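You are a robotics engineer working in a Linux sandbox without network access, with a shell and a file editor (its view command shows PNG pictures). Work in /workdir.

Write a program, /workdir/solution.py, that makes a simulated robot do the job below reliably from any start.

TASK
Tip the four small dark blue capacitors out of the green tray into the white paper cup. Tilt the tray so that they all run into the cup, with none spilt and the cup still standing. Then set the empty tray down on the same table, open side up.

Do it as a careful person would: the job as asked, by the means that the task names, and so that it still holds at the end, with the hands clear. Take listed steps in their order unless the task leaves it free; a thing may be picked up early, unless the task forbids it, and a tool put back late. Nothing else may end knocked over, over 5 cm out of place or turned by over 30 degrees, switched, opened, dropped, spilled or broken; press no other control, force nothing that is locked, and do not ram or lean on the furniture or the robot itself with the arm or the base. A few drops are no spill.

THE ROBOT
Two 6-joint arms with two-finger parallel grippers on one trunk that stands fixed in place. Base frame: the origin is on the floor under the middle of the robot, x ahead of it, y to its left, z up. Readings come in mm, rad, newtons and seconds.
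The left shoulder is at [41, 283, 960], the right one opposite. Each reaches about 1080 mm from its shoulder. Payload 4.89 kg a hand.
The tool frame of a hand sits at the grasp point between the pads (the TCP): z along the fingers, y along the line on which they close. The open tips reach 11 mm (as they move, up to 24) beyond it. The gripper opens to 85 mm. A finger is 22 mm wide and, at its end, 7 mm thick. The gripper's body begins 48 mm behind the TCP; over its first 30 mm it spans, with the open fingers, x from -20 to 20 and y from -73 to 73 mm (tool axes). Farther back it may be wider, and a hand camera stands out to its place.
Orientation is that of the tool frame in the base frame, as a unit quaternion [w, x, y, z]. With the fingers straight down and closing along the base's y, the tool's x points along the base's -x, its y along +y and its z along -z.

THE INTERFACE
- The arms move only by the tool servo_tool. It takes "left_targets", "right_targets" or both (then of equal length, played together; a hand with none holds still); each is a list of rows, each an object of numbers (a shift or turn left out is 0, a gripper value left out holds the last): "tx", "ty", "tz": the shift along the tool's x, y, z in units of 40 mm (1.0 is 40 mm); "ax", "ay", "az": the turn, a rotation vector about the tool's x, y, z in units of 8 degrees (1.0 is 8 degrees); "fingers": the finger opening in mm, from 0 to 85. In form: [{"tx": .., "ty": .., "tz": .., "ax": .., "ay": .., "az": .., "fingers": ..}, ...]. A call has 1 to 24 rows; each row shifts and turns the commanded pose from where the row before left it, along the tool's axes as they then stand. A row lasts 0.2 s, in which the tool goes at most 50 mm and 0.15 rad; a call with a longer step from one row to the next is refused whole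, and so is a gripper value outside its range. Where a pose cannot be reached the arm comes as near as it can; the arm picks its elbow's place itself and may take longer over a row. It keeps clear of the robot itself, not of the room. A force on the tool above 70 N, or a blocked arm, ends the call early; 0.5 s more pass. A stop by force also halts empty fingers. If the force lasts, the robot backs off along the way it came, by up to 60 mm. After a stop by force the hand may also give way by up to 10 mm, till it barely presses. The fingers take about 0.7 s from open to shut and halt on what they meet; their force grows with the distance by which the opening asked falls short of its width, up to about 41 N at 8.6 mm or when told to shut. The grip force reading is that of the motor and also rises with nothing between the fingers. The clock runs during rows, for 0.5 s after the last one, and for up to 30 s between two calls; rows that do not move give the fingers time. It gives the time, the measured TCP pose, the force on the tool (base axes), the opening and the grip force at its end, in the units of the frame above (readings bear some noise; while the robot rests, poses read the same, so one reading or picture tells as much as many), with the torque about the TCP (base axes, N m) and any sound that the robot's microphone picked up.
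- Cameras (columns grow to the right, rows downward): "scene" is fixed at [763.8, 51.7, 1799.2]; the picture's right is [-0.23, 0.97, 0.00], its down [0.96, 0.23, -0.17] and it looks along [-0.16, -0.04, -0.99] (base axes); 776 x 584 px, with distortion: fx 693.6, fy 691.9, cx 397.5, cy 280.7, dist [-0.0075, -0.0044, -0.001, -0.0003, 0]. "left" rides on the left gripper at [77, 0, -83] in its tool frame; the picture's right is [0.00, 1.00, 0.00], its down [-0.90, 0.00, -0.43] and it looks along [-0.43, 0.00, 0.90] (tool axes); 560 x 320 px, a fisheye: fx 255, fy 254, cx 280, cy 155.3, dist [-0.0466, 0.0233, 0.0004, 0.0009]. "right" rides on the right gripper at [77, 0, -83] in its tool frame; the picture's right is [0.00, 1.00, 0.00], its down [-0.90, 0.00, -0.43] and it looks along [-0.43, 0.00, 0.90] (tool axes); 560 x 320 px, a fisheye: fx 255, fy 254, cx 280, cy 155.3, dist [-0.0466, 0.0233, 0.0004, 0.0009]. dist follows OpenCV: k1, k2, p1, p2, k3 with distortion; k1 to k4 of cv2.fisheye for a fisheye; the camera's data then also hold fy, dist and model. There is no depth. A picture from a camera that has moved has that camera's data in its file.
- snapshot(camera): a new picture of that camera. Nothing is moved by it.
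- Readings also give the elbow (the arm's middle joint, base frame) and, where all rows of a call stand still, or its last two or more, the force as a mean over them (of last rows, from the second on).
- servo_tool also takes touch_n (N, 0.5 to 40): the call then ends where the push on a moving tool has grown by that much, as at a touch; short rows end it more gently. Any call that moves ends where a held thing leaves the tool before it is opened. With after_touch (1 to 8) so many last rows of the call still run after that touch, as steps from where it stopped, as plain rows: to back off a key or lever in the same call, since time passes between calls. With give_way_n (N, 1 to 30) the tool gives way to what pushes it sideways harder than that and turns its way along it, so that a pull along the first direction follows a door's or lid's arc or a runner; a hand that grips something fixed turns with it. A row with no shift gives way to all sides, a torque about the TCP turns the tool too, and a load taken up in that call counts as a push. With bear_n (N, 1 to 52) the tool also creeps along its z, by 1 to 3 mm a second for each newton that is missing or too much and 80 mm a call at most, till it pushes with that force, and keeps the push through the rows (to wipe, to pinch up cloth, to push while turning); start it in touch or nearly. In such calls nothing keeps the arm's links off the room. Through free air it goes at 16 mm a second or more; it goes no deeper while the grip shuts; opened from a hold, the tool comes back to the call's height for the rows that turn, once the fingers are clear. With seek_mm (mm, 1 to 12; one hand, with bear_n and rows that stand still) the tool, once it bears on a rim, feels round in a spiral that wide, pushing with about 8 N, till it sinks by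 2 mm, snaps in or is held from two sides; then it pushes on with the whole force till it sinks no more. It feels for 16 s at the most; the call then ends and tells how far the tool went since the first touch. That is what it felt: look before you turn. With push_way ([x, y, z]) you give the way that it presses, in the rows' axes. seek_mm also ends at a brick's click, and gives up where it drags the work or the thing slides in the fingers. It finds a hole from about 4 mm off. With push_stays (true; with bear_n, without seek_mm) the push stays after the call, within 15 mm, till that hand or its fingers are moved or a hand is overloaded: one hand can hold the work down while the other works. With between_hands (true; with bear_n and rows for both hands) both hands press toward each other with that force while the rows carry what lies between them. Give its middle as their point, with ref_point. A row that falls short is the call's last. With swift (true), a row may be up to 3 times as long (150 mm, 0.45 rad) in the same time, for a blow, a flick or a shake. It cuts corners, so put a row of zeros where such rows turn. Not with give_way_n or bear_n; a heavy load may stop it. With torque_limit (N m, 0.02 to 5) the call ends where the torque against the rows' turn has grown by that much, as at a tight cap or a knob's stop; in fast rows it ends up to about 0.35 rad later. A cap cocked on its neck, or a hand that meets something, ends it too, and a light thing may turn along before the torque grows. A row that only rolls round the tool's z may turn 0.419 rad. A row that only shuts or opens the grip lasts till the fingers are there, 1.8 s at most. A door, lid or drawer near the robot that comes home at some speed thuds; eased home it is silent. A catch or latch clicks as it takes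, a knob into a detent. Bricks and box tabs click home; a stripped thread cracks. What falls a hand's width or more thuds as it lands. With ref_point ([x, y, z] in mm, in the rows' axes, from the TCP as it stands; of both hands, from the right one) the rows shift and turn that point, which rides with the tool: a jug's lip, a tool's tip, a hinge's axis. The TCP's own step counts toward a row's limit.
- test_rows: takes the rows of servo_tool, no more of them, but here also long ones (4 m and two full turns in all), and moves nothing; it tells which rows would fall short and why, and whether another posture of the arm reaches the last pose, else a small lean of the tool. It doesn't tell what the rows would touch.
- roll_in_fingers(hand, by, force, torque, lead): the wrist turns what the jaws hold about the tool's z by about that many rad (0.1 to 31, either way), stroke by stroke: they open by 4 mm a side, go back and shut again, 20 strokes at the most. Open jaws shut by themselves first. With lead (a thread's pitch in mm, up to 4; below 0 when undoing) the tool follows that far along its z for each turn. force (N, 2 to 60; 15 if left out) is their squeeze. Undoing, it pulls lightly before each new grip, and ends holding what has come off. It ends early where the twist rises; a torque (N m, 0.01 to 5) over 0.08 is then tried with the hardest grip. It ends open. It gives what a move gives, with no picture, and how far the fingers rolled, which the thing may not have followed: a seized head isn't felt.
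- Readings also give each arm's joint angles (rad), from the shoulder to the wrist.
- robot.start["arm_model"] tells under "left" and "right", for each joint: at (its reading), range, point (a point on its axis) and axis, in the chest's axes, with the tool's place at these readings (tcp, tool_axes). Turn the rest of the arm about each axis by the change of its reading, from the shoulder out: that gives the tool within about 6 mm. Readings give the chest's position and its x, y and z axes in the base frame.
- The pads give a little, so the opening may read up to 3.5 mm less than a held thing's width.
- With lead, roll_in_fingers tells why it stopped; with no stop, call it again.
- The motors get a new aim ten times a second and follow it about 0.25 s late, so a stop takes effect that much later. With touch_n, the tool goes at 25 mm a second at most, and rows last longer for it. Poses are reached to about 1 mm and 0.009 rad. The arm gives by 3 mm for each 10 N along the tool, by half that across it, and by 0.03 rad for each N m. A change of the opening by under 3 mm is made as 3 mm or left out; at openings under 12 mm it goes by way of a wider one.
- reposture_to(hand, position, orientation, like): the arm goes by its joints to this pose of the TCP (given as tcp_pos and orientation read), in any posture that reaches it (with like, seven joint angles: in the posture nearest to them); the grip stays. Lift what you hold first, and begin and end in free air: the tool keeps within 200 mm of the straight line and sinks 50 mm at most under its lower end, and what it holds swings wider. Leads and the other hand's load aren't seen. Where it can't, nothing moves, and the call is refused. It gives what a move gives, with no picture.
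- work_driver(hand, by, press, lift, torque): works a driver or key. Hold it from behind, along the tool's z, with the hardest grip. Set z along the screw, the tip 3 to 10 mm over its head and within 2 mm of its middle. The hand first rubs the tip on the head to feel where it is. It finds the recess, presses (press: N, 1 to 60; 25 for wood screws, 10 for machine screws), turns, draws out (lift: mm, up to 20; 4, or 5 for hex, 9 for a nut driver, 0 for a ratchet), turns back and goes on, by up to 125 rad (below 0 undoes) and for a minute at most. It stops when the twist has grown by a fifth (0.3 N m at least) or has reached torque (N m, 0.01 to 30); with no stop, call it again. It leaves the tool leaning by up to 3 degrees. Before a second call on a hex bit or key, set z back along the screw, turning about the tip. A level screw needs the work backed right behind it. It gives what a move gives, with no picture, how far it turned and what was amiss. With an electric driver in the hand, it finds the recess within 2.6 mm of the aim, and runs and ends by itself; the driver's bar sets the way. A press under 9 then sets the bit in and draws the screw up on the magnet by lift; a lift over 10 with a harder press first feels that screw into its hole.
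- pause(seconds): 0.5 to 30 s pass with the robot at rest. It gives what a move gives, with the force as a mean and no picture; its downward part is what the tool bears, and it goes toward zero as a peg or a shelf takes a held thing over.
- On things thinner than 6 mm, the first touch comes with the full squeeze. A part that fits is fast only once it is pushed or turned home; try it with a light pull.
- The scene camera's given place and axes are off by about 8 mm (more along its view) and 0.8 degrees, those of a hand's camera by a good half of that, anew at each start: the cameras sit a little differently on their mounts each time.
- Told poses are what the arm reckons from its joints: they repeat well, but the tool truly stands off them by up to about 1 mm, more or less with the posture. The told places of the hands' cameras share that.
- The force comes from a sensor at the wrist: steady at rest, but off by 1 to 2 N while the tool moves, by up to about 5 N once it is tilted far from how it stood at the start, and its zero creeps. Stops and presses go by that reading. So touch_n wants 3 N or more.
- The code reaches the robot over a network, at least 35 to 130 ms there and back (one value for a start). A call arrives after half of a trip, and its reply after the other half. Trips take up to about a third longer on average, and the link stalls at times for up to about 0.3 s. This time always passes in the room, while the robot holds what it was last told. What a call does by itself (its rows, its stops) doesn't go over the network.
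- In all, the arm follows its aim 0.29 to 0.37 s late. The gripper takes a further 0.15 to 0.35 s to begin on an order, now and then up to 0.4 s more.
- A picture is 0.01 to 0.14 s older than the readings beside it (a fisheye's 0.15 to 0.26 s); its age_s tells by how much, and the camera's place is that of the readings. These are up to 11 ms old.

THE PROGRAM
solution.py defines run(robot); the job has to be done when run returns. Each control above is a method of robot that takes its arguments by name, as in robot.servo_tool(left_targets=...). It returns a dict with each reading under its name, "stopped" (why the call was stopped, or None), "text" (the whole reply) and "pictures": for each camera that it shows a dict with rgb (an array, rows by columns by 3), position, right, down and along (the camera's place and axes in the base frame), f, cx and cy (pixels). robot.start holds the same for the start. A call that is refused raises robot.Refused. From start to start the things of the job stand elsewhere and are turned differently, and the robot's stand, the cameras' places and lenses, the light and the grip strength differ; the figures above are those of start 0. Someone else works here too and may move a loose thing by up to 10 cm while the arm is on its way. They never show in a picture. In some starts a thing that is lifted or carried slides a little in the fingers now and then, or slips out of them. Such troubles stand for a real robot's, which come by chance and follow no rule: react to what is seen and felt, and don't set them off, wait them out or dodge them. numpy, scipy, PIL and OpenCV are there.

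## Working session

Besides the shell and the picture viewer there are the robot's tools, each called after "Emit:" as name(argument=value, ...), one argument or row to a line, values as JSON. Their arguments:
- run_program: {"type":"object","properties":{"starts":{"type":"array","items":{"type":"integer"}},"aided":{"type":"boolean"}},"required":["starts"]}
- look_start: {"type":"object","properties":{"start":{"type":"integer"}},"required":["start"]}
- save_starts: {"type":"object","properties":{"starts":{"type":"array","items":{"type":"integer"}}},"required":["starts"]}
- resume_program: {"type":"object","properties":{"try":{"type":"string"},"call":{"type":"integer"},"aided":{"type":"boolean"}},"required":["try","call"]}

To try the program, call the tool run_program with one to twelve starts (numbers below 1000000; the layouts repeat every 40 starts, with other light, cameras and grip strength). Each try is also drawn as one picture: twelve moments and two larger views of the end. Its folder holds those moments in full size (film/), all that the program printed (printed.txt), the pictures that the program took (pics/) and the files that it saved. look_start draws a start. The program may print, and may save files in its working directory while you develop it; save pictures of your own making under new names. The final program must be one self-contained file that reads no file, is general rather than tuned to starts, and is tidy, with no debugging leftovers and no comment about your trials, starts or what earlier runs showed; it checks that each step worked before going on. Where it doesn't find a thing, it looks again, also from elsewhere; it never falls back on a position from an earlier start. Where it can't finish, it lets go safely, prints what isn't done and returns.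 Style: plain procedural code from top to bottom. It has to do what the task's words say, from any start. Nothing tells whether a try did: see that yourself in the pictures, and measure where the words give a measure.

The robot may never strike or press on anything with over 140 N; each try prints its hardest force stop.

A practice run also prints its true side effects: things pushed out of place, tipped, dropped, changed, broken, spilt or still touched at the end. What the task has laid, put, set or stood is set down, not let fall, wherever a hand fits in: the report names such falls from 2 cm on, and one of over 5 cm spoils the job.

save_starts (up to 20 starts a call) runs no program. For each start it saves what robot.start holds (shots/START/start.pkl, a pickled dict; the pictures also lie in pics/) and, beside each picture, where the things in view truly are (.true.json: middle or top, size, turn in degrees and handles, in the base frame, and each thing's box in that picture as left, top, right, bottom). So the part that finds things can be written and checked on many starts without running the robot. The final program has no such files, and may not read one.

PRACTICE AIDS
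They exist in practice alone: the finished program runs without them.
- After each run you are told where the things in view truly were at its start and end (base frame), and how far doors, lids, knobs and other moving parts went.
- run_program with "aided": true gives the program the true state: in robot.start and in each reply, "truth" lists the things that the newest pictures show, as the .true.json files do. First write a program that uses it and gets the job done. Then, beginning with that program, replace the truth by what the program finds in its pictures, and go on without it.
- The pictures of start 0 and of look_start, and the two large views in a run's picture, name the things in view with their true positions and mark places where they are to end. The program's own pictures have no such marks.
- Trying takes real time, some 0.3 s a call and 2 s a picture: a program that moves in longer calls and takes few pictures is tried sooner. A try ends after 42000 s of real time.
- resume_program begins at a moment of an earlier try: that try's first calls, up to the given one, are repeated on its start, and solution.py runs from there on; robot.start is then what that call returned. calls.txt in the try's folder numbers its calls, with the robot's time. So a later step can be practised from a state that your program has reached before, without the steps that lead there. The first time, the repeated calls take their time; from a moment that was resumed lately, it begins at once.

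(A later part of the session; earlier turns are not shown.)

```bash
cd /workdir; ls; ls dev runs; cat dev/plan.py
```

```text
dev
pics
runs
shots
solution.py
start0
dev:
ev_cup.py
ev_tray.py
exp2.py
exp3.py
exp_head.py
inhand.py
kin.py
m.png
m0.png
m12.png
m18.png
m2.png
m6.png
mont.py
plan.py
search.py
search2.py
search3.py
summ.py
t.py
vis.py
vk.py

runs:
002_start8
003_start0
003_start3
004_start1
004_start10
004_start11
004_start13
004_start15
004_start18
004_start2
004_start4
004_start5
004_start6
004_start7
004_start9
import numpy as np
from scipy.spatial.transform import Rotation

X, Y, Z = np.eye(3)
TRAY = np.array([160.0, 130.0, 30.0])
WALL, FLOOR = 3.0, 4.0
CUP_RADIUS, CUP_HEIGHT = 38.0, 92.0
LEAN = np.radians(50)
FINGER_DEPTH = 24 * np.cos(LEAN) + 11 * np.sin(LEAN)

def turn(vector):
    return Rotation.from_rotvec(vector).as_matrix()

def frame(rotation=np.eye(3), position=np.zeros(3)):
    shape = np.broadcast_shapes(rotation.shape[:-2], np.shape(position)[:-1])
    pose = np.zeros(shape + (4, 4))
    pose[..., :3, :3], pose[..., :3, 3], pose[..., 3, 3] = rotation, position, 1
    return pose

def place(pose, points):
    return points @ np.swapaxes(pose[..., :3, :3], -1, -2) + pose[..., None, :3, 3]

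def wrap(a):
    return (a + np.pi) % (2 * np.pi) - np.pi

def dot(a, b):
    return (a * b).sum(-1)

def unit(v):
    return v / np.maximum(np.linalg.norm(v, axis=-1, keepdims=True), 1e-9)

def angle(a, b, axis):
    return np.arctan2(dot(np.cross(a, b), axis), dot(a, b) - dot(a, axis) * dot(b, axis))

def arm_model(start, hand):
    model, six = start["arm_model"][hand], [0, 1, 3, 4, 5, 6]
    axes, origin = np.array(start["chest axes"]), np.array(start["chest position"])
    return dict(hand=hand, at=np.array(model["at"])[six], range=np.array(model["range"])[six],
                point=np.array(model["point"])[six] @ axes + origin, axis=unit(np.array(model["axis"])[six] @ axes),
                tool=frame((np.array(model["tool_axes"]) @ axes).T, np.array(model["tcp"]) @ axes + origin))

def posture(arm, tools):
    P, A, home = arm["point"], arm["axis"], arm["tool"]
    x, z, tcp = tools[..., :3, 0], tools[..., :3, 2], tools[..., :3, 3]
    length = dot(home[:3, 3] - P[4], home[:3, 2])
    wrist0, wrist = home[:3, 3] - length * home[:3, 2], tcp - length * z
    out = (wrist - P[0]) * [1, 1, 0]
    sine = np.clip(dot(wrist0 - P[0], A[1]) / np.linalg.norm(out, axis=-1), -1, 1)[..., None]
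    across = sine * unit(out) + np.sqrt(1 - sine ** 2) * np.cross(Z, unit(out))
    ahead, ahead0 = np.cross(across, Z), np.cross(A[1], Z)
    fifth = unit(np.cross(across, z)) * np.sign(dot(np.cross(A[1], home[:3, 2]), A[4]))
    knuckle = wrist - fifth * dot(wrist0 - P[3], A[4])
    upper, fore = (np.hypot(dot(v, ahead0), v[2]) for v in (P[2] - P[1], P[3] - P[2]))
    far, high = dot(knuckle - P[0], ahead), knuckle[..., 2] - P[0, 2]
    bend = np.arccos(np.clip((far ** 2 + high ** 2 - upper ** 2 - fore ** 2) / (2 * upper * fore), -1, 1))
    lift = np.arctan2(far, high) - np.arctan2(fore * np.sin(bend), upper + fore * np.cos(bend))
    pitch = angle(ahead, fifth, across) - angle(ahead0, A[4], A[1])
    at, middle = arm["at"], arm["range"].mean(1)
    joints = np.stack([at[0] + angle(A[1], across, A[0]), lift, bend,
                       at[3] + lift - at[1] + bend - at[2] - pitch,
                       at[4] + angle(across, z, fifth) - angle(A[1], home[:3, 2], A[4]),
                       at[5] + angle(fifth, x, z * dot(A[5], home[:3, 2])) - angle(A[4], home[:3, 0], A[5])], -1)
    elbow = P[0] + upper * (np.sin(lift)[..., None] * ahead + np.cos(lift)[..., None] * Z)
    side = knuckle - across * dot(wrist0 - P[3], A[1])
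    balls = [(side + elbow) / 2, side, knuckle, wrist, tcp - 150 * z, tcp - 90 * z, tcp + 77 * x - 83 * z]
    return middle + wrap(joints - middle), np.stack(balls, -2)

BALLS = np.array([55.0, 65.0, 60.0, 55.0, 45.0, 45.0, 35.0])

def cup_gap(points, cup):
    return np.hypot(np.maximum(np.linalg.norm((points - cup)[..., :2], axis=-1) - CUP_RADIUS, 0), np.maximum(points[..., 2] - cup[2], 0))

def strain(arm, tools, cup):
    joints, balls = posture(arm, tools)
    room = np.minimum(joints - arm["range"][:, 0], arm["range"][:, 1] - joints).min(-1)
    gap = (np.minimum(balls[..., 2] - cup[2] + CUP_HEIGHT, cup_gap(balls, cup)) - BALLS).min(-1)
    margins = np.stack([(room - 0.06) / 0.3, (joints[..., 2] - 0.3) / 0.6, (np.sin(joints[..., 4]) - 0.3) / 0.4, (gap - 10) / 50])
    return np.where(margins.min(0) > 0, (np.maximum(1 - margins, 0) ** 2).sum(0), np.inf), joints

def grips(arm, tray):
    for quarter in range(4):
        half = TRAY[[quarter % 2, 1 - quarter % 2]] / 2
        for side in (1, -1):
            tool = frame(np.c_[[np.cos(LEAN), 0, np.sin(LEAN)], -Y, [np.sin(LEAN), 0, -np.cos(LEAN)]], [0, side * (half[1] - WALL / 2), FLOOR + FINGER_DEPTH + 2])
            yield dict(arm=arm, half=half, tool=tool, corner=np.array([half[0], -side * half[1], TRAY[2]]), way=unit(X - side * Y),
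                       rest=tray @ frame(turn(Z * quarter * np.pi / 2)), name=(arm['hand'], quarter, side))

def tray_pose(grip, cup, heading, tilt, share, back, height):
    rotation = turn(np.multiply.outer(heading, Z)) @ turn(np.cross(Z, grip["way"]) * tilt)
    way = turn(np.multiply.outer(heading, Z)) @ grip["way"]
    over_cup = cup - back * way - rotation @ grip["corner"]
    position = (1 - share) * (grip["rest"][:3, 3] - rotation @ Z * TRAY[2] / 2) + share * over_cup
    lowest = (rotation @ grip["corner"])[..., 2] - TRAY[2] * max(np.cos(tilt), 0)
    position[..., 2] = grip["rest"][2, 3] + height - lowest
    return frame(rotation, position)

HIGH = CUP_HEIGHT + 15
STAGES = [(0, 0, 0, 20), (15, 0, 0, 20), (30, 0, 0, 20), (45, 0, 0, 20), (58, 0, 0, 30), (70, 0, 0, 60), (70, .1, 50, HIGH), (70, .4, 50, HIGH), (70, .7, 50, HIGH), (70, 1, 50, HIGH),
          (80, 1, 15, HIGH)] + [(t, 1, 15, 100) for t in (90, 100, 110, 120)]
HEADINGS = np.radians(np.arange(0, 360, 7.5))

def route(grip, cup, stages, heading):
    headings = heading + HEADINGS
    total, last, choices = np.where(HEADINGS == 0, 0, np.inf), None, []
    swing = np.abs(wrap(HEADINGS[:, None] - HEADINGS))
    for tilt, *rest in stages:
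        trays = tray_pose(grip, cup, headings, np.radians(tilt), *rest)
        cost, joints = strain(grip["arm"], trays @ grip["tool"], cup)
        if last is None:
            total = total + cost
        else:
            step = np.abs(joints[:, None] - last).max(-1)
            limit = np.radians(16 if tilt > 85 else 31)
            options = np.where((step < 1.0) & (swing < limit), total + 0.3 * step ** 2 + 0.3 * (swing / limit) ** 2, np.inf)
            choices.append(options.argmin(1))
            total = options.min(1) + cost
        last = joints
    picks = [total.argmin()]
    for choice in choices[::-1]:
        picks.append(choice[picks[-1]])
    return total.min(), np.unwrap(headings[picks[::-1]])

def best(arms, tray, cup, stages=STAGES):
    out = []
    for arm in arms:
        for g in grips(arm, tray):
            tools = np.stack([frame(position=Z * h) @ g["rest"] @ g["tool"] for h in (0, 50, 110)])
            c, j = strain(arm, tools, cup)
            if not np.isfinite(c.sum()): continue
            cc, hs = route(g, cup, stages, np.arctan2(g["rest"][1, 0], g["rest"][0, 0]))
            out.append((cc + c.sum(), g, hs))
    return sorted(out, key=lambda o: o[0])

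if __name__ == "__main__":
    import pickle, time
    np.set_printoptions(suppress=True, linewidth=200, precision=2)
    st = pickle.load(open('shots/8/start.pkl', 'rb'))
    arms = [arm_model(st, h) for h in ("left", "right")]
    q = [-0.271, 0.654, 0.654, 0.267]
    print(posture(arms[1], frame(Rotation.from_quat(q[1:] + q[:1]).as_matrix(), [646.4, 109.9, 895.7])), '[0.354, 0.709, 0.0, 1.545, 2.578, 0.848, 2.051]')
    print(posture(arms[0], frame(np.diag([-1, 1, -1.]), [481.2, 426.7, 1133.3]))[0], '[-0.34, -0.22, 0.0, 1.789, 1.569, 1.571, -0.34]')
    t0 = time.time()
    for x in (710, 760, 810, 860):
        for y in (20, 70, 120, 170, 220):
            tray = frame(turn(Z * np.pi / 2), [x, y, 740.])
            o = best(arms, tray, np.array([x + 19, y - 221, 832.]))
            print(x, y, [(round(c, 1), g['name']) for c, g, h in o[:4]], np.degrees(o[0][2] - o[0][2][0]).round())
    print(time.time() - t0)
    rng = np.random.default_rng(0)
    for what in ('tray', 'cup', 'cup after'):
        bad = []
        for i in range(150):
            x, y = rng.choice([710, 760, 810, 860]), rng.choice([20, 70, 120, 170, 220])
            a = rng.uniform(0, 6.28); d = rng.uniform(60, 100) * np.array([np.cos(a), np.sin(a), 0]); d[0] = max(d[0], -60)
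            tray = frame(turn(Z * (np.pi / 2 + (what == 'tray') * rng.uniform(-.4, .4))), np.array([x, y, 740.]) + d * (what == 'tray'))
            cup = np.array([x + 19, y - 221, 832.])
            o = best(arms, tray, cup + d * (what == 'cup'))
            c = o[0][0] if o else np.inf
            if what == 'cup after': g = o[0][1]; c = route(g, cup + d, STAGES, o[0][2][0])[0]
            if not np.isfinite(c): bad.append((int(x), int(y), d[:2].round().tolist()))
        print(what, len(bad), bad)
```

```bash
cd /workdir; cat dev/vis.py; cat dev/exp3.py
```

```text
import sys; sys.path.insert(0,'/workdir/dev')
from plan import *
import cv2
from scipy.optimize import least_squares
from scipy.spatial import ConvexHull

def camera_axes(pic):
    return np.array([pic["right"], pic["down"], pic["along"]])

def pixels_of(pic, points):
    local = (points - pic["position"]) @ camera_axes(pic).T
    k = pic["dist"]
    if pic.get("model") == "fisheye":
        off = np.arctan2(np.linalg.norm(local[..., :2], axis=-1), local[..., 2])
        flat = unit(local[..., :2]) * (off * np.polyval([*k[::-1], 1], off ** 2))[..., None]
    else:
        flat = local[..., :2] / np.maximum(local[..., 2:], 1)
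        square = np.minimum(dot(flat, flat), 1)[..., None]
        skew = np.array([k[3], k[2]])
        flat = flat * (np.polyval([k[4], k[1], k[0], 1], square) + 2 * dot(flat, skew)[..., None]) + square * skew
    return flat * [pic["f"], pic["fy"]] + [pic["cx"], pic["cy"]]

def rays_of(pic, pixels):
    matrix = np.array([[pic["f"], 0, pic["cx"]], [0, pic["fy"], pic["cy"]], [0, 0, 1]])
    undistort = cv2.fisheye.undistortPoints if pic.get("model") == "fisheye" else cv2.undistortPoints
    flat = undistort(np.asarray(pixels, float).reshape(-1, 1, 2), matrix, np.asarray(pic["dist"], float))[:, 0]
    return unit(np.c_[flat, np.ones(len(flat))] @ camera_axes(pic))

def on_level(pic, rays, height):
    return pic["position"] + rays * (height - pic["position"][2]) / rays[:, 2:]

def green_mask(pic):
    rgb = cv2.GaussianBlur(pic["rgb"].astype(np.float32), (0, 0), 0.9)
    excess = rgb[..., 1] - (rgb[..., 0] + rgb[..., 2]) / 2
    core = (rgb[..., 1] > 1.3 * np.maximum(rgb[..., 0], rgb[..., 2]) + 2).astype(np.uint8)
    core = cv2.morphologyEx(core, cv2.MORPH_OPEN, np.ones((3, 3)))
    fringe = (cv2.dilate(core, np.ones((5, 5))) > 0) & (excess > 0.5 * cv2.dilate(excess, np.ones((5, 5)))) & (excess > 4)
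    return (fringe | (cv2.erode(core, np.ones((3, 3))) > 0)).astype(np.uint8)

def tray_outline(pic):
    """Rays along the outer edge of the largest green patch."""
    mask = green_mask(pic)
    count, labels, stats, _ = cv2.connectedComponentsWithStats(mask)
    if count < 2 or stats[1:, cv2.CC_STAT_AREA].max() < 600:
        return None
    patch = (labels == 1 + stats[1:, cv2.CC_STAT_AREA].argmax()).astype(np.uint8)
    edge = max(cv2.findContours(patch, cv2.RETR_EXTERNAL, cv2.CHAIN_APPROX_NONE)[0], key=len)[:, 0]
    rays = rays_of(pic, edge)
    inside = np.all((edge > 2) & (edge < np.array(mask.shape[::-1]) - 3), axis=1)
    return rays[inside & (outside_by(pic, rays, rays) > -1.5)]

def outside_by(pic, rays, corners):
    """Pixels by which each ray passes outside the convex cone round the given directions."""
    ahead = unit(unit(corners).mean(0))
    right = unit(np.cross(pic["down"], ahead))
    flat = corners @ np.c_[right, np.cross(ahead, right)] / (corners @ ahead)[:, None]
    ring = corners[ConvexHull(flat).vertices]
    return (rays @ unit(np.cross(np.roll(ring, -1, 0), ring)).T).max(1) * pic["f"]

def tray_points(half, inset=0.0, levels=(0, TRAY[2])):
    bend = 5.0
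    arcs = [np.sign([np.cos(q + 0.8), np.sin(q + 0.8)]) * (half - bend) + (bend - inset) * np.array([np.cos(q + a), np.sin(q + a)])
            for q in np.arange(4) * np.pi / 2 for a in np.linspace(0, np.pi / 2, 4)]
    return np.array([[*p, z] for p in arcs for z in levels])

def fit_tray(pic, rays, guess, half, slack, pivot=np.zeros(3)):
    points = tray_points(half)
    rays = rays[::max(1, len(rays) // 150)]
    def posed(change):
        return guess @ frame(position=pivot + change[:3]) @ frame(turn(np.radians(change[3:]))) @ frame(position=-pivot)
    def misses(change):
        return outside_by(pic, rays, place(posed(change), points) - pic["position"]) + 0.5
    def residuals(change, soft):
        miss = misses(change)
        return np.r_[0.3 * miss / (1 + (miss / soft) ** 2) ** 0.25, change / slack]
    change = np.zeros(6)
    for soft in (5.0, 1.0):
        change = least_squares(residuals, change, args=(soft,), diff_step=None, x_scale=1.0, max_nfev=40).x
    return posed(change), np.mean(np.abs(misses(change)) < 1.5)

def guess_tray(pic, rays, table=None):
    level = pic["position"][2] - 500 if table is None else table + TRAY[2]
    spots = on_level(pic, rays, level)
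    (x, y), size, degrees = cv2.minAreaRect(spots[:, :2].astype(np.float32))
    centre = np.array([x, y, level])
    if table is None:
        centre = pic["position"] + (centre - pic["position"]) * (TRAY[0] + TRAY[1]) / sum(size)
    return frame(turn(Z * np.radians(degrees + 90 * (size[0] < size[1]))), centre - Z * TRAY[2])

def sample(image, pixels):
    pixels = pixels.astype(np.float32)
    return cv2.remap(image, pixels[..., 0], pixels[..., 1], cv2.INTER_LINEAR, borderValue=0)

def brightness(pic):
    """Log brightness; not a number where the picture is black or shows the tray."""
    grey = cv2.GaussianBlur(pic["rgb"].astype(np.float32).mean(2), (0, 0), 0.7)
    blind = cv2.dilate(((grey < 6) | (green_mask(pic) > 0)).astype(np.uint8), np.ones((5, 5)))
    return np.where(blind > 0, np.nan, np.log(grey + 5))

def sample(image, pic, points):
    pixels = pixels_of(pic, points).astype(np.float32)
    return cv2.remap(image.astype(np.float32), pixels[..., 0], pixels[..., 1], cv2.INTER_LINEAR, borderValue=np.nan)

def grid(centre, reach, pitch):
    steps = np.arange(-reach, reach + pitch / 2, pitch)
    return centre + steps[:, None, None] * X + steps[None, :, None] * Y

def ring(count):
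    angles = np.arange(count) * 2 * np.pi / count
    return np.c_[np.cos(angles), np.sin(angles), np.zeros(count)]

def find_cup(pic, near, reach, debug=None):
    light, pitch = brightness(pic), 1.5
    spots = grid(near, reach + 60, pitch)
    flat = sample(light, pic, spots)
    def around(offset):
        return np.roll(flat, -np.round(offset[:2] / pitch).astype(int), (0, 1))
    steps, seen, hollow, filled = np.zeros((4,) + flat.shape, np.float32)
    for way in ring(24):
        lip = around(way * CUP_RADIUS)
        step, depth = lip - around(way * (CUP_RADIUS - 6)), around(way * (CUP_RADIUS + 9)) - around(way * 15)
        steps += np.nan_to_num(np.clip(step, -0.2, 0.2)) / 0.2
        hollow += np.nan_to_num(np.clip(depth, -0.3, 0.3)) / 0.3
        seen += np.isfinite(step)
    score = np.where(seen >= 14, np.minimum(steps, 1.5 * hollow) / (seen + 3), 0)[40:-40, 40:-40]
    centre = spots[40:-40, 40:-40][np.unravel_index(score.argmax(), score.shape)]
    ways, radii = ring(72), np.arange(CUP_RADIUS - 9, CUP_RADIUS + 5, 0.5)
    rise = np.diff(sample(light, pic, centre + ways[:, None] * radii[:, None]), axis=1)
    clear = np.isfinite(rise).all(1)
    if clear.sum() < 30: return None
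    edge = ways[clear] * (radii[rise[clear].argmax(1), None] + 0.25)
    fit = least_squares(lambda c: np.r_[np.linalg.norm(edge[:, :2] - c[:2], axis=1) - c[2], c[2] - CUP_RADIUS + 2], [0, 0, CUP_RADIUS - 2], loss="cauchy")
    if debug is not None:
        s2=score.copy(); i,j=np.unravel_index(score.argmax(), score.shape); s2[max(0,i-20):i+20,max(0,j-20):j+20]=0
        debug.update(score=score.max(), second=s2.max(), r=fit.x[2], inl=np.mean(np.abs(fit.fun) < 2))
    return centre + [*fit.x[:2], 0]

def contents(pic, tray, half, fingers=None):
    """Spots, in the tray's frame, at which something other than the tray shows inside it."""
    spots = grid(Z * 14, 100, 1.0)
    eye = place(np.linalg.inv(tray), pic["position"][None])[0]
    through = eye + (spots - eye) * (TRAY[2] - eye[2]) / (spots[..., 2:] - eye[2])
    rgb = cv2.GaussianBlur(pic["rgb"].astype(np.float32), (0, 0), 1.0)
    foreign = sample(rgb[..., 1] < 1.15 * np.maximum(rgb[..., 0], rgb[..., 2]), pic, place(tray, spots)) > 0.5
    foreign &= np.all(np.abs(through[..., :2]) < half - WALL, axis=-1)
    foreign = cv2.morphologyEx(foreign.astype(np.uint8), cv2.MORPH_OPEN, cv2.getStructuringElement(cv2.MORPH_ELLIPSE, (7, 7)))
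    count, labels = cv2.connectedComponents(foreign)
    patches = [spots[labels == label] for label in range(1, count)]
    if fingers is not None:
        patches = [p for p in patches if np.linalg.norm((p - fingers)[:, :2], axis=1).min() > 15]
    return np.vstack([np.zeros((0, 3))] + [p for p in patches if len(p) > 80])
import numpy as np
from scipy.spatial.transform import Rotation

X, Y, Z = np.eye(3)
TRAY = np.array([160.0, 130.0, 30.0])
WALL, FLOOR = 3.0, 4.0
CUP_RADIUS, CUP_HEIGHT = 38.0, 92.0
LEAN = np.radians(50)
FINGER_DEPTH = 24 * np.cos(LEAN) + 11 * np.sin(LEAN)

def turn(vector):
    return Rotation.from_rotvec(vector).as_matrix()

def frame(rotation=np.eye(3), position=np.zeros(3)):
    shape = np.broadcast_shapes(rotation.shape[:-2], np.shape(position)[:-1])
    pose = np.zeros(shape + (4, 4))
    pose[..., :3, :3], pose[..., :3, 3], pose[..., 3, 3] = rotation, position, 1
    return pose

def place(pose, points):
    return points @ np.swapaxes(pose[..., :3, :3], -1, -2) + pose[..., None, :3, 3]

def wrap(a):
    return (a + np.pi) % (2 * np.pi) - np.pi

def dot(a, b):
    return (a * b).sum(-1)

def unit(v):
    return v / np.maximum(np.linalg.norm(v, axis=-1, keepdims=True), 1e-9)

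def angle(a, b, axis):
    return np.arctan2(dot(np.cross(a, b), axis), dot(a, b) - dot(a, axis) * dot(b, axis))

def arm_model(start, hand):
    model, six = start["arm_model"][hand], [0, 1, 3, 4, 5, 6]
    axes, origin = np.array(start["chest axes"]), np.array(start["chest position"])
    return dict(hand=hand, at=np.array(model["at"])[six], range=np.array(model["range"])[six],
                point=np.array(model["point"])[six] @ axes + origin, axis=unit(np.array(model["axis"])[six] @ axes),
                tool=frame((np.array(model["tool_axes"]) @ axes).T, np.array(model["tcp"]) @ axes + origin))

def posture(arm, tools):
    P, A, home = arm["point"], arm["axis"], arm["tool"]
    x, z, tcp = tools[..., :3, 0], tools[..., :3, 2], tools[..., :3, 3]
    length = dot(home[:3, 3] - P[4], home[:3, 2])
    wrist0, wrist = home[:3, 3] - length * home[:3, 2], tcp - length * z
    out = (wrist - P[0]) * [1, 1, 0]
    sine = np.clip(dot(wrist0 - P[0], A[1]) / np.linalg.norm(out, axis=-1), -1, 1)[..., None]
    across = sine * unit(out) + np.sqrt(1 - sine ** 2) * np.cross(Z, unit(out))
    ahead, ahead0 = np.cross(across, Z), np.cross(A[1], Z)
    fifth = unit(np.cross(across, z)) * np.sign(dot(np.cross(A[1], home[:3, 2]), A[4]))
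    knuckle = wrist - fifth * dot(wrist0 - P[3], A[4])
    upper, fore = (np.hypot(dot(v, ahead0), v[2]) for v in (P[2] - P[1], P[3] - P[2]))
    far, high = dot(knuckle - P[0], ahead), knuckle[..., 2] - P[0, 2]
    bend = np.arccos(np.clip((far ** 2 + high ** 2 - upper ** 2 - fore ** 2) / (2 * upper * fore), -1, 1))
    lift = np.arctan2(far, high) - np.arctan2(fore * np.sin(bend), upper + fore * np.cos(bend))
    pitch = angle(ahead, fifth, across) - angle(ahead0, A[4], A[1])
    at, middle = arm["at"], arm["range"].mean(1)
    joints = np.stack([at[0] + angle(A[1], across, A[0]), lift, bend,
                       at[3] + lift - at[1] + bend - at[2] - pitch,
                       at[4] + angle(across, z, fifth) - angle(A[1], home[:3, 2], A[4]),
                       at[5] + angle(fifth, x, z * dot(A[5], home[:3, 2])) - angle(A[4], home[:3, 0], A[5])], -1)
    elbow = P[0] + upper * (np.sin(lift)[..., None] * ahead + np.cos(lift)[..., None] * Z)
    side = knuckle - across * dot(wrist0 - P[3], A[1])
    balls = [(side + elbow) / 2, side, knuckle, wrist, tcp - 150 * z, tcp - 90 * z, tcp + 77 * x - 83 * z]
    return middle + wrap(joints - middle), np.stack(balls, -2)

BALLS = np.array([55.0, 65.0, 60.0, 55.0, 45.0, 45.0, 35.0])

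def cup_gap(points, cup):
    return np.hypot(np.maximum(np.linalg.norm((points - cup)[..., :2], axis=-1) - CUP_RADIUS, 0), np.maximum(points[..., 2] - cup[2], 0))

def strain(arm, tools, cup):
    joints, balls = posture(arm, tools)
    room = np.minimum(joints - arm["range"][:, 0], arm["range"][:, 1] - joints).min(-1)
    gap = (np.minimum(balls[..., 2] - cup[2] + CUP_HEIGHT, cup_gap(balls, cup)) - BALLS).min(-1)
    margins = np.stack([(room - 0.06) / 0.3, (joints[..., 2] - 0.3) / 0.6, (np.sin(joints[..., 4]) - 0.3) / 0.4, (gap - 10) / 50])
    return np.where(margins.min(0) > 0, (np.maximum(1 - margins, 0) ** 2).sum(0), np.inf), joints

def grips(arm, tray):
    for quarter in range(4):
        half = TRAY[[quarter % 2, 1 - quarter % 2]] / 2
        for side in (1, -1):
            tool = frame(np.c_[[np.cos(LEAN), 0, np.sin(LEAN)], -Y, [np.sin(LEAN), 0, -np.cos(LEAN)]], [0, side * (half[1] - WALL / 2), FLOOR + FINGER_DEPTH + 2])
            yield dict(arm=arm, half=half, tool=tool, corner=np.array([half[0], -side * half[1], TRAY[2]]), way=unit(X - side * Y),
                       rest=tray @ frame(turn(Z * quarter * np.pi / 2)), name=(arm['hand'], quarter, side))

def tray_pose(grip, cup, heading, tilt, share, back, height):
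    rotation = turn(np.multiply.outer(heading, Z)) @ turn(np.cross(Z, grip["way"]) * tilt)
    way = turn(np.multiply.outer(heading, Z)) @ grip["way"]
    over_cup = cup - back * way - rotation @ grip["corner"]
    position = (1 - share) * (grip["rest"][:3, 3] - rotation @ Z * TRAY[2] / 2) + share * over_cup
    lowest = (rotation @ grip["corner"])[..., 2] - TRAY[2] * max(np.cos(tilt), 0)
    position[..., 2] = grip["rest"][2, 3] + height - lowest
    return frame(rotation, position)

HIGH = CUP_HEIGHT + 15
STAGES = [(0, 0, 0, 20), (15, 0, 0, 20), (30, 0, 0, 20), (45, 0, 0, 20), (58, 0, 0, 30), (70, 0, 0, 60), (70, .1, 50, HIGH), (70, .4, 50, HIGH), (70, .7, 50, HIGH), (70, 1, 50, HIGH),
          (80, 1, 15, HIGH)] + [(t, 1, 15, 100) for t in (90, 100, 110, 124)]
HEADINGS = np.radians(np.arange(0, 360, 7.5))

def route(grip, cup, stages, heading):
    headings = heading + HEADINGS
    total, last, choices = np.where(HEADINGS == 0, 0, np.inf), None, []
    swing = np.abs(wrap(HEADINGS[:, None] - HEADINGS))
    for tilt, *rest in stages:
        trays = tray_pose(grip, cup, headings, np.radians(tilt), *rest)
        cost, joints = strain(grip["arm"], trays @ grip["tool"], cup)
        if last is None:
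            total = total + cost
        else:
            step = np.abs(joints[:, None] - last).max(-1)
            limit = np.radians(16 if tilt > 85 else 31)
            options = np.where((step < 1.0) & (swing < limit), total + 0.3 * step ** 2 + 0.3 * (swing / limit) ** 2, np.inf)
            choices.append(options.argmin(1))
            total = options.min(1) + cost
        last = joints
    picks = [total.argmin()]
    for choice in choices[::-1]:
        picks.append(choice[picks[-1]])
    return total.min(), np.unwrap(headings[picks[::-1]])

def best(arms, tray, cup, stages=STAGES):
    out = []
    for arm in arms:
        for g in grips(arm, tray):
            tools = np.stack([frame(position=Z * h) @ g["rest"] @ g["tool"] for h in (0, 50, 110)])
            c, j = strain(arm, tools, cup)
            if not np.isfinite(c.sum()): continue
            cc, hs = route(g, cup, stages, np.arctan2(g["rest"][1, 0], g["rest"][0, 0]))
            out.append((cc + c.sum(), g, hs))
    return sorted(out, key=lambda o: o[0])


import pickle
np.set_printoptions(suppress=True,linewidth=200,precision=2)
S={}
LOG=[]
def print(*a):
    open('log.txt','a').write(' '.join(str(x) for x in a)+'\n')
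def tool(h):
    w,*v=S['r'][h+'_orientation']
    return frame(Rotation.from_quat([*v,w]).as_matrix(),np.array(S['r'][h+'_tcp_pos'],float))
def move(robot,h,poses,fingers=None,mm=40,rad=0.13,hold=0,**kw):
    T=tool(h); p,R=T[:3,3],T[:3,:3]; rows=[]
    for T1 in poses:
        p1,R1=T1[:3,3],T1[:3,:3]
        w=Rotation.from_matrix(R.T@R1).as_rotvec(); n=max(1,int(np.ceil(max(np.linalg.norm(p1-p)/mm,np.linalg.norm(w)/rad))))
        d=(p1-p)/n
        for i in range(n):
            t=R.T@d/40; a=np.degrees(w/n)/8
            row=dict(tx=t[0],ty=t[1],tz=t[2],ax=a[0],ay=a[1],az=a[2])
            if fingers is not None: row['fingers']=fingers
            rows.append({k:float(v) for k,v in row.items()}); R=R@turn(w/n)
        p=p1
    rows+=[dict(tx=0.)]*hold
    for i in range(0,len(rows),24):
        r=robot.servo_tool(**{h+'_targets':rows[i:i+24]},**kw); S['r']=r
        extra=[k for k in r if not k.startswith(('left','right','chest')) and k not in('stopped','text','clock','truth','pictures')]
        if extra: print('EXTRA',{k:r[k] for k in extra})
        if r['stopped']: print('STOP',r['stopped']); break
    T=tool(h)
    print(h,'t',r['clock'],'err',T[:3,3]-p,np.degrees(Rotation.from_matrix(T[:3,:3]@R.T).as_rotvec()),'q',r[h+'_joint angles'],'F',r[h+'_ft_force'],r[h+'_wrist_torque'],'w',r[h+'_gripper_width'],r[h+'_grasp_force'])
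    return r
def snap(robot,c,name):
    r=robot.snapshot(camera=c)
    r['tools']={h:tool(h) for h in('left','right')}; r['grip']=S.get('g')
    pickle.dump(r,open(name+'.pkl','wb'))
    print('  ',name,[(t['name'][:3],t['centre'],t['yaw'],t['tilt']) for t in r['truth'] if t['name'] in('print tray','paper cup','capacitor')])
    for t in r['truth']:
        if t['name']=='print tray': S['tilt']=t['tilt']; S['tray']=frame(turn(Z*np.radians(t['yaw'])),np.array(t['centre'])-15*Z)
        if t['name']=='paper cup': S['cup']=np.array(t['centre'])+46*Z
    return r
def up(h): return frame(position=Z*h)
def run(robot):
    S['r']=robot.start
    arms=[arm_model(robot.start,h) for h in('left','right')]
    snap(robot,'scene','s0')
    for it in range(5):
        S['tray'][2,3]=740
        tray0=S['tray']
        cost,g,hs=best(arms,S['tray'],S['cup'])[0]; S['g']=g; h=g['arm']['hand']; o='left' if h=='right' else 'right'
        print(cost,g['name'],np.degrees(hs))
        T=tool(o); T[:3,3]=[400,480 if o=='left' else -480,1200]; move(robot,o,[T])
        G=g['rest']@g['tool']; T=up(130)@G
        j=posture(g['arm'],T)[0]; q=Rotation.from_matrix(T[:3,:3]).as_quat()
        r=robot.reposture_to(hand=h,position=T[:3,3].tolist(),orientation=q[[3,0,1,2]].tolist(),like=np.insert(j,2,0).tolist()); S['r']=r
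        move(robot,h,[T],fingers=32)
        snap(robot,h,f'h{it}')
        if np.abs(S['tray']-tray0)[:3,3].max()>4: print('MOVED'); continue
        move(robot,h,[up(40)@G]); snap(robot,h,f'i{it}')
        if np.abs(S['tray']-tray0)[:3,3].max()>4: print('MOVED'); move(robot,h,[T]); continue
        move(robot,h,[up(8)@G],mm=15)
        r=move(robot,h,[up(-10)@G],mm=2,touch_n=4)
        print('touch at',tool(h)[2,3]-740)
        move(robot,h,[G],mm=10)
        move(robot,h,[G],fingers=0,hold=2)
        snap(robot,h,f'g{it}')
        def at(i,st=None):
            tilt,*rest=st or STAGES[i]; return tray_pose(g,S['cup'],hs[i],np.radians(tilt),*rest)@g['tool']
        move(robot,h,[at(0)],mm=8); snap(robot,h,f'l{it}')
        if S['tray'][2,3]<752:
            print('SLID'); move(robot,h,[up(-8)@G],mm=2,touch_n=4); move(robot,h,[tool(h)],fingers=32,hold=2); move(robot,h,[T]); continue
        break
    move(robot,h,[at(1),at(2)],mm=15,rad=0.04,hold=2); snap(robot,h,'t30')
    move(robot,h,[at(i) for i in range(3,10)],mm=20,rad=0.07,hold=1); snap(robot,h,'t70')
    move(robot,h,[at(9),at(10)],mm=10,rad=0.05,hold=1); snap(robot,h,'t80')
    move(robot,h,[at(11),at(12)],mm=10,rad=0.03,hold=1); snap(robot,h,'t100')
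    move(robot,h,[at(13),at(14)],mm=10,rad=0.02,hold=2); snap(robot,h,'t124')
    move(robot,h,[at(i) for i in range(13,8,-1)],mm=20,rad=0.07,hold=1); snap(robot,h,'e70')
    move(robot,h,[at(i) for i in range(8,-1,-1)],mm=25,rad=0.1,hold=1); snap(robot,h,'e0')
    r=move(robot,h,[up(-8)@G],mm=2,touch_n=4)
    print('down at',tool(h)[2,3]-G[2,3])
    move(robot,h,[tool(h)],fingers=32,hold=2)
    move(robot,h,[up(130)@G]); snap(robot,h,'end'); snap(robot,'scene','s1')
```

```bash
cd /workdir; cat dev/mont.py dev/inhand.py dev/ev_tray.py dev/ev_cup.py; ls runs/004_start2; cd runs/004_start2; python ../../dev/mont.py ../../dev/m.png 3 0.9 h0.pkl i0.pkl g0.pkl l0.pkl t30.pkl t70.pkl t80.pkl t100.pkl t124.pkl e70.pkl e0.pkl end.pkl
```

```text
import sys,pickle
from PIL import Image,ImageDraw
out=sys.argv[1]; cols=int(sys.argv[2]); sc=float(sys.argv[3]); fs=sys.argv[4:]
ims=[]
for f in fs:
    if f.endswith('.pkl'):
        r=pickle.load(open(f,'rb')); im=Image.fromarray(list(r['pictures'].values())[0]['rgb'])
    else: im=Image.open(f).convert('RGB')
    im=im.resize((int(im.width*sc),int(im.height*sc)),Image.BICUBIC); ImageDraw.Draw(im).text((3,3),f[-28:],fill=(255,255,0)); ims.append(im)
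w=max(i.width for i in ims);h=max(i.height for i in ims)
W=Image.new('RGB',(w*cols,h*((len(ims)+cols-1)//cols)))
for i,im in enumerate(ims): W.paste(im,(w*(i%cols),h*(i//cols)))
W.save(out)
import sys,pickle,glob,os,re
import numpy as np
np.set_printoptions(suppress=True,linewidth=200,precision=1)
for d in sys.argv[1:]:
    print(d)
    L=open(d+'/log.txt').read().split('\n')
    last=None
    for l in L:
        m=re.match(r'(left|right) t ([\d.]+) .*F (\[.*?\]) (\[.*?\]) w ([\d.]+) ([\d.]+)',l)
        if m: last=m.groups()
        if 'left the tool' in l and l.startswith('STOP'): print('     ',l[:50])
        m=re.match(r'\s+(\w+) \[',l)
        if m and m.group(1)[0] in 'glte' and m.group(1)!='end':
            r=pickle.load(open(f'{d}/{m.group(1)}.pkl','rb')); g=r['grip']; T=r['tools'][g['arm']['hand']]@np.linalg.inv(g['tool'])
            t=[t for t in r['truth'] if t['name']=='print tray']
            if not t: print('  ',m.group(1),'none'); continue
            t=t[0]; c=np.linalg.inv(T)@[*t['centre'],1]
            print('  ',m.group(1),last[1],'off',c[:3]-[0,0,15],'tilt',t['tilt'],round(np.degrees(np.arccos(min(1,T[2,2])))),'low',t['foot_top_z'][0]-740,'w',last[4],last[5],last[2])
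from vis import *
import pickle,glob,json,time
np.set_printoptions(suppress=True,linewidth=200,precision=1)
def yawerr(T,t): return (np.degrees(np.arctan2(T[1,0],T[0,0]))-t['yaw']+90)%180-90
H=TRAY[:2]/2
for s in range(20):
    d=pickle.load(open(f'/workdir/shots/{s}/start.pkl','rb')); t=json.load(open(f'/workdir/shots/{s}/pics/000_scene.true.json'))['things'][0]
    o=[]
    for c in('scene','left'):
        pic=d['pictures'][c]; rays=tray_outline(pic)
        if rays is None: o.append(None); continue
        T,q=fit_tray(pic,rays,guess_tray(pic,rays),H,np.array([50,50,200,.5,.5,20]))
        o.append((place(T,np.array([[0,0,15.]]))[0]-t['centre'],round(float(yawerr(T,t)),1),round(float(q),2)))
    print(s,o)
for d in sorted(glob.glob('/workdir/runs/004*')):
    o=[]
    for n in('h0','i0','g0'):
        r=pickle.load(open(f'{d}/{n}.pkl','rb')); pic=list(r['pictures'].values())[0]; t=r['truth'][0]
        t0=time.time();rays=tray_outline(pic)
        G=frame(turn(Z*np.radians(t['yaw']+3)),np.array(t['centre'])-[10,-10,25])
        T,q=fit_tray(pic,rays,G,H,np.array([50,50,20,.5,.5,20]))
        o.append((place(T,np.array([[0,0,15.]]))[0]-t['centre'],round(float(yawerr(T,t)),1),round(float(q),2)))
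    print(d[-7:],o,round(time.time()-t0,2))
from vis import *
import pickle,glob,json,time
np.set_printoptions(suppress=True,linewidth=200,precision=1)
def f(pic,c,near,reach):
    D={}; e=find_cup(pic,near,reach,D)
    return 'None' if e is None else '%5.1f %5.1f s%.2f/%.2f r%.1f i%.2f'%(*(e-c)[:2],D['score'],D['second'],D['r'],D['inl'])
for s in range(20):
    d=pickle.load(open(f'/workdir/shots/{s}/start.pkl','rb')); T=json.load(open(f'/workdir/shots/{s}/pics/000_scene.true.json'))['things']
    c=np.array(T[1]['centre'])+46*Z; tr=np.array([*T[0]['centre'][:2],832.]); t0=time.time()
    print(s,' | '.join(f(d['pictures'][k],c,tr,400) for k in('scene','left','right')),round(time.time()-t0,1))
for d in sorted(glob.glob('/workdir/runs/00[34]*')):
    o=[]
    for n in('h0','t70','t80','t100'):
        r=pickle.load(open(f'{d}/{n}.pkl','rb')); pic=list(r['pictures'].values())[0]; c=[t for t in r['truth'] if t['name']=='paper cup']
        if c: c=np.array(c[0]['centre'])+46*Z; o.append(f(pic,c,c+[20,10,0],130))
    print(d[-7:],' | '.join(o))
calls.txt
e0.pkl
e70.pkl
end.pkl
film
film.png
g0.pkl
h0.pkl
i0.pkl
l0.pkl
log.txt
pics
printed.txt
s0.pkl
s1.pkl
solution.py
t100.pkl
t124.pkl
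t30.pkl
t70.pkl
t80.pkl
```

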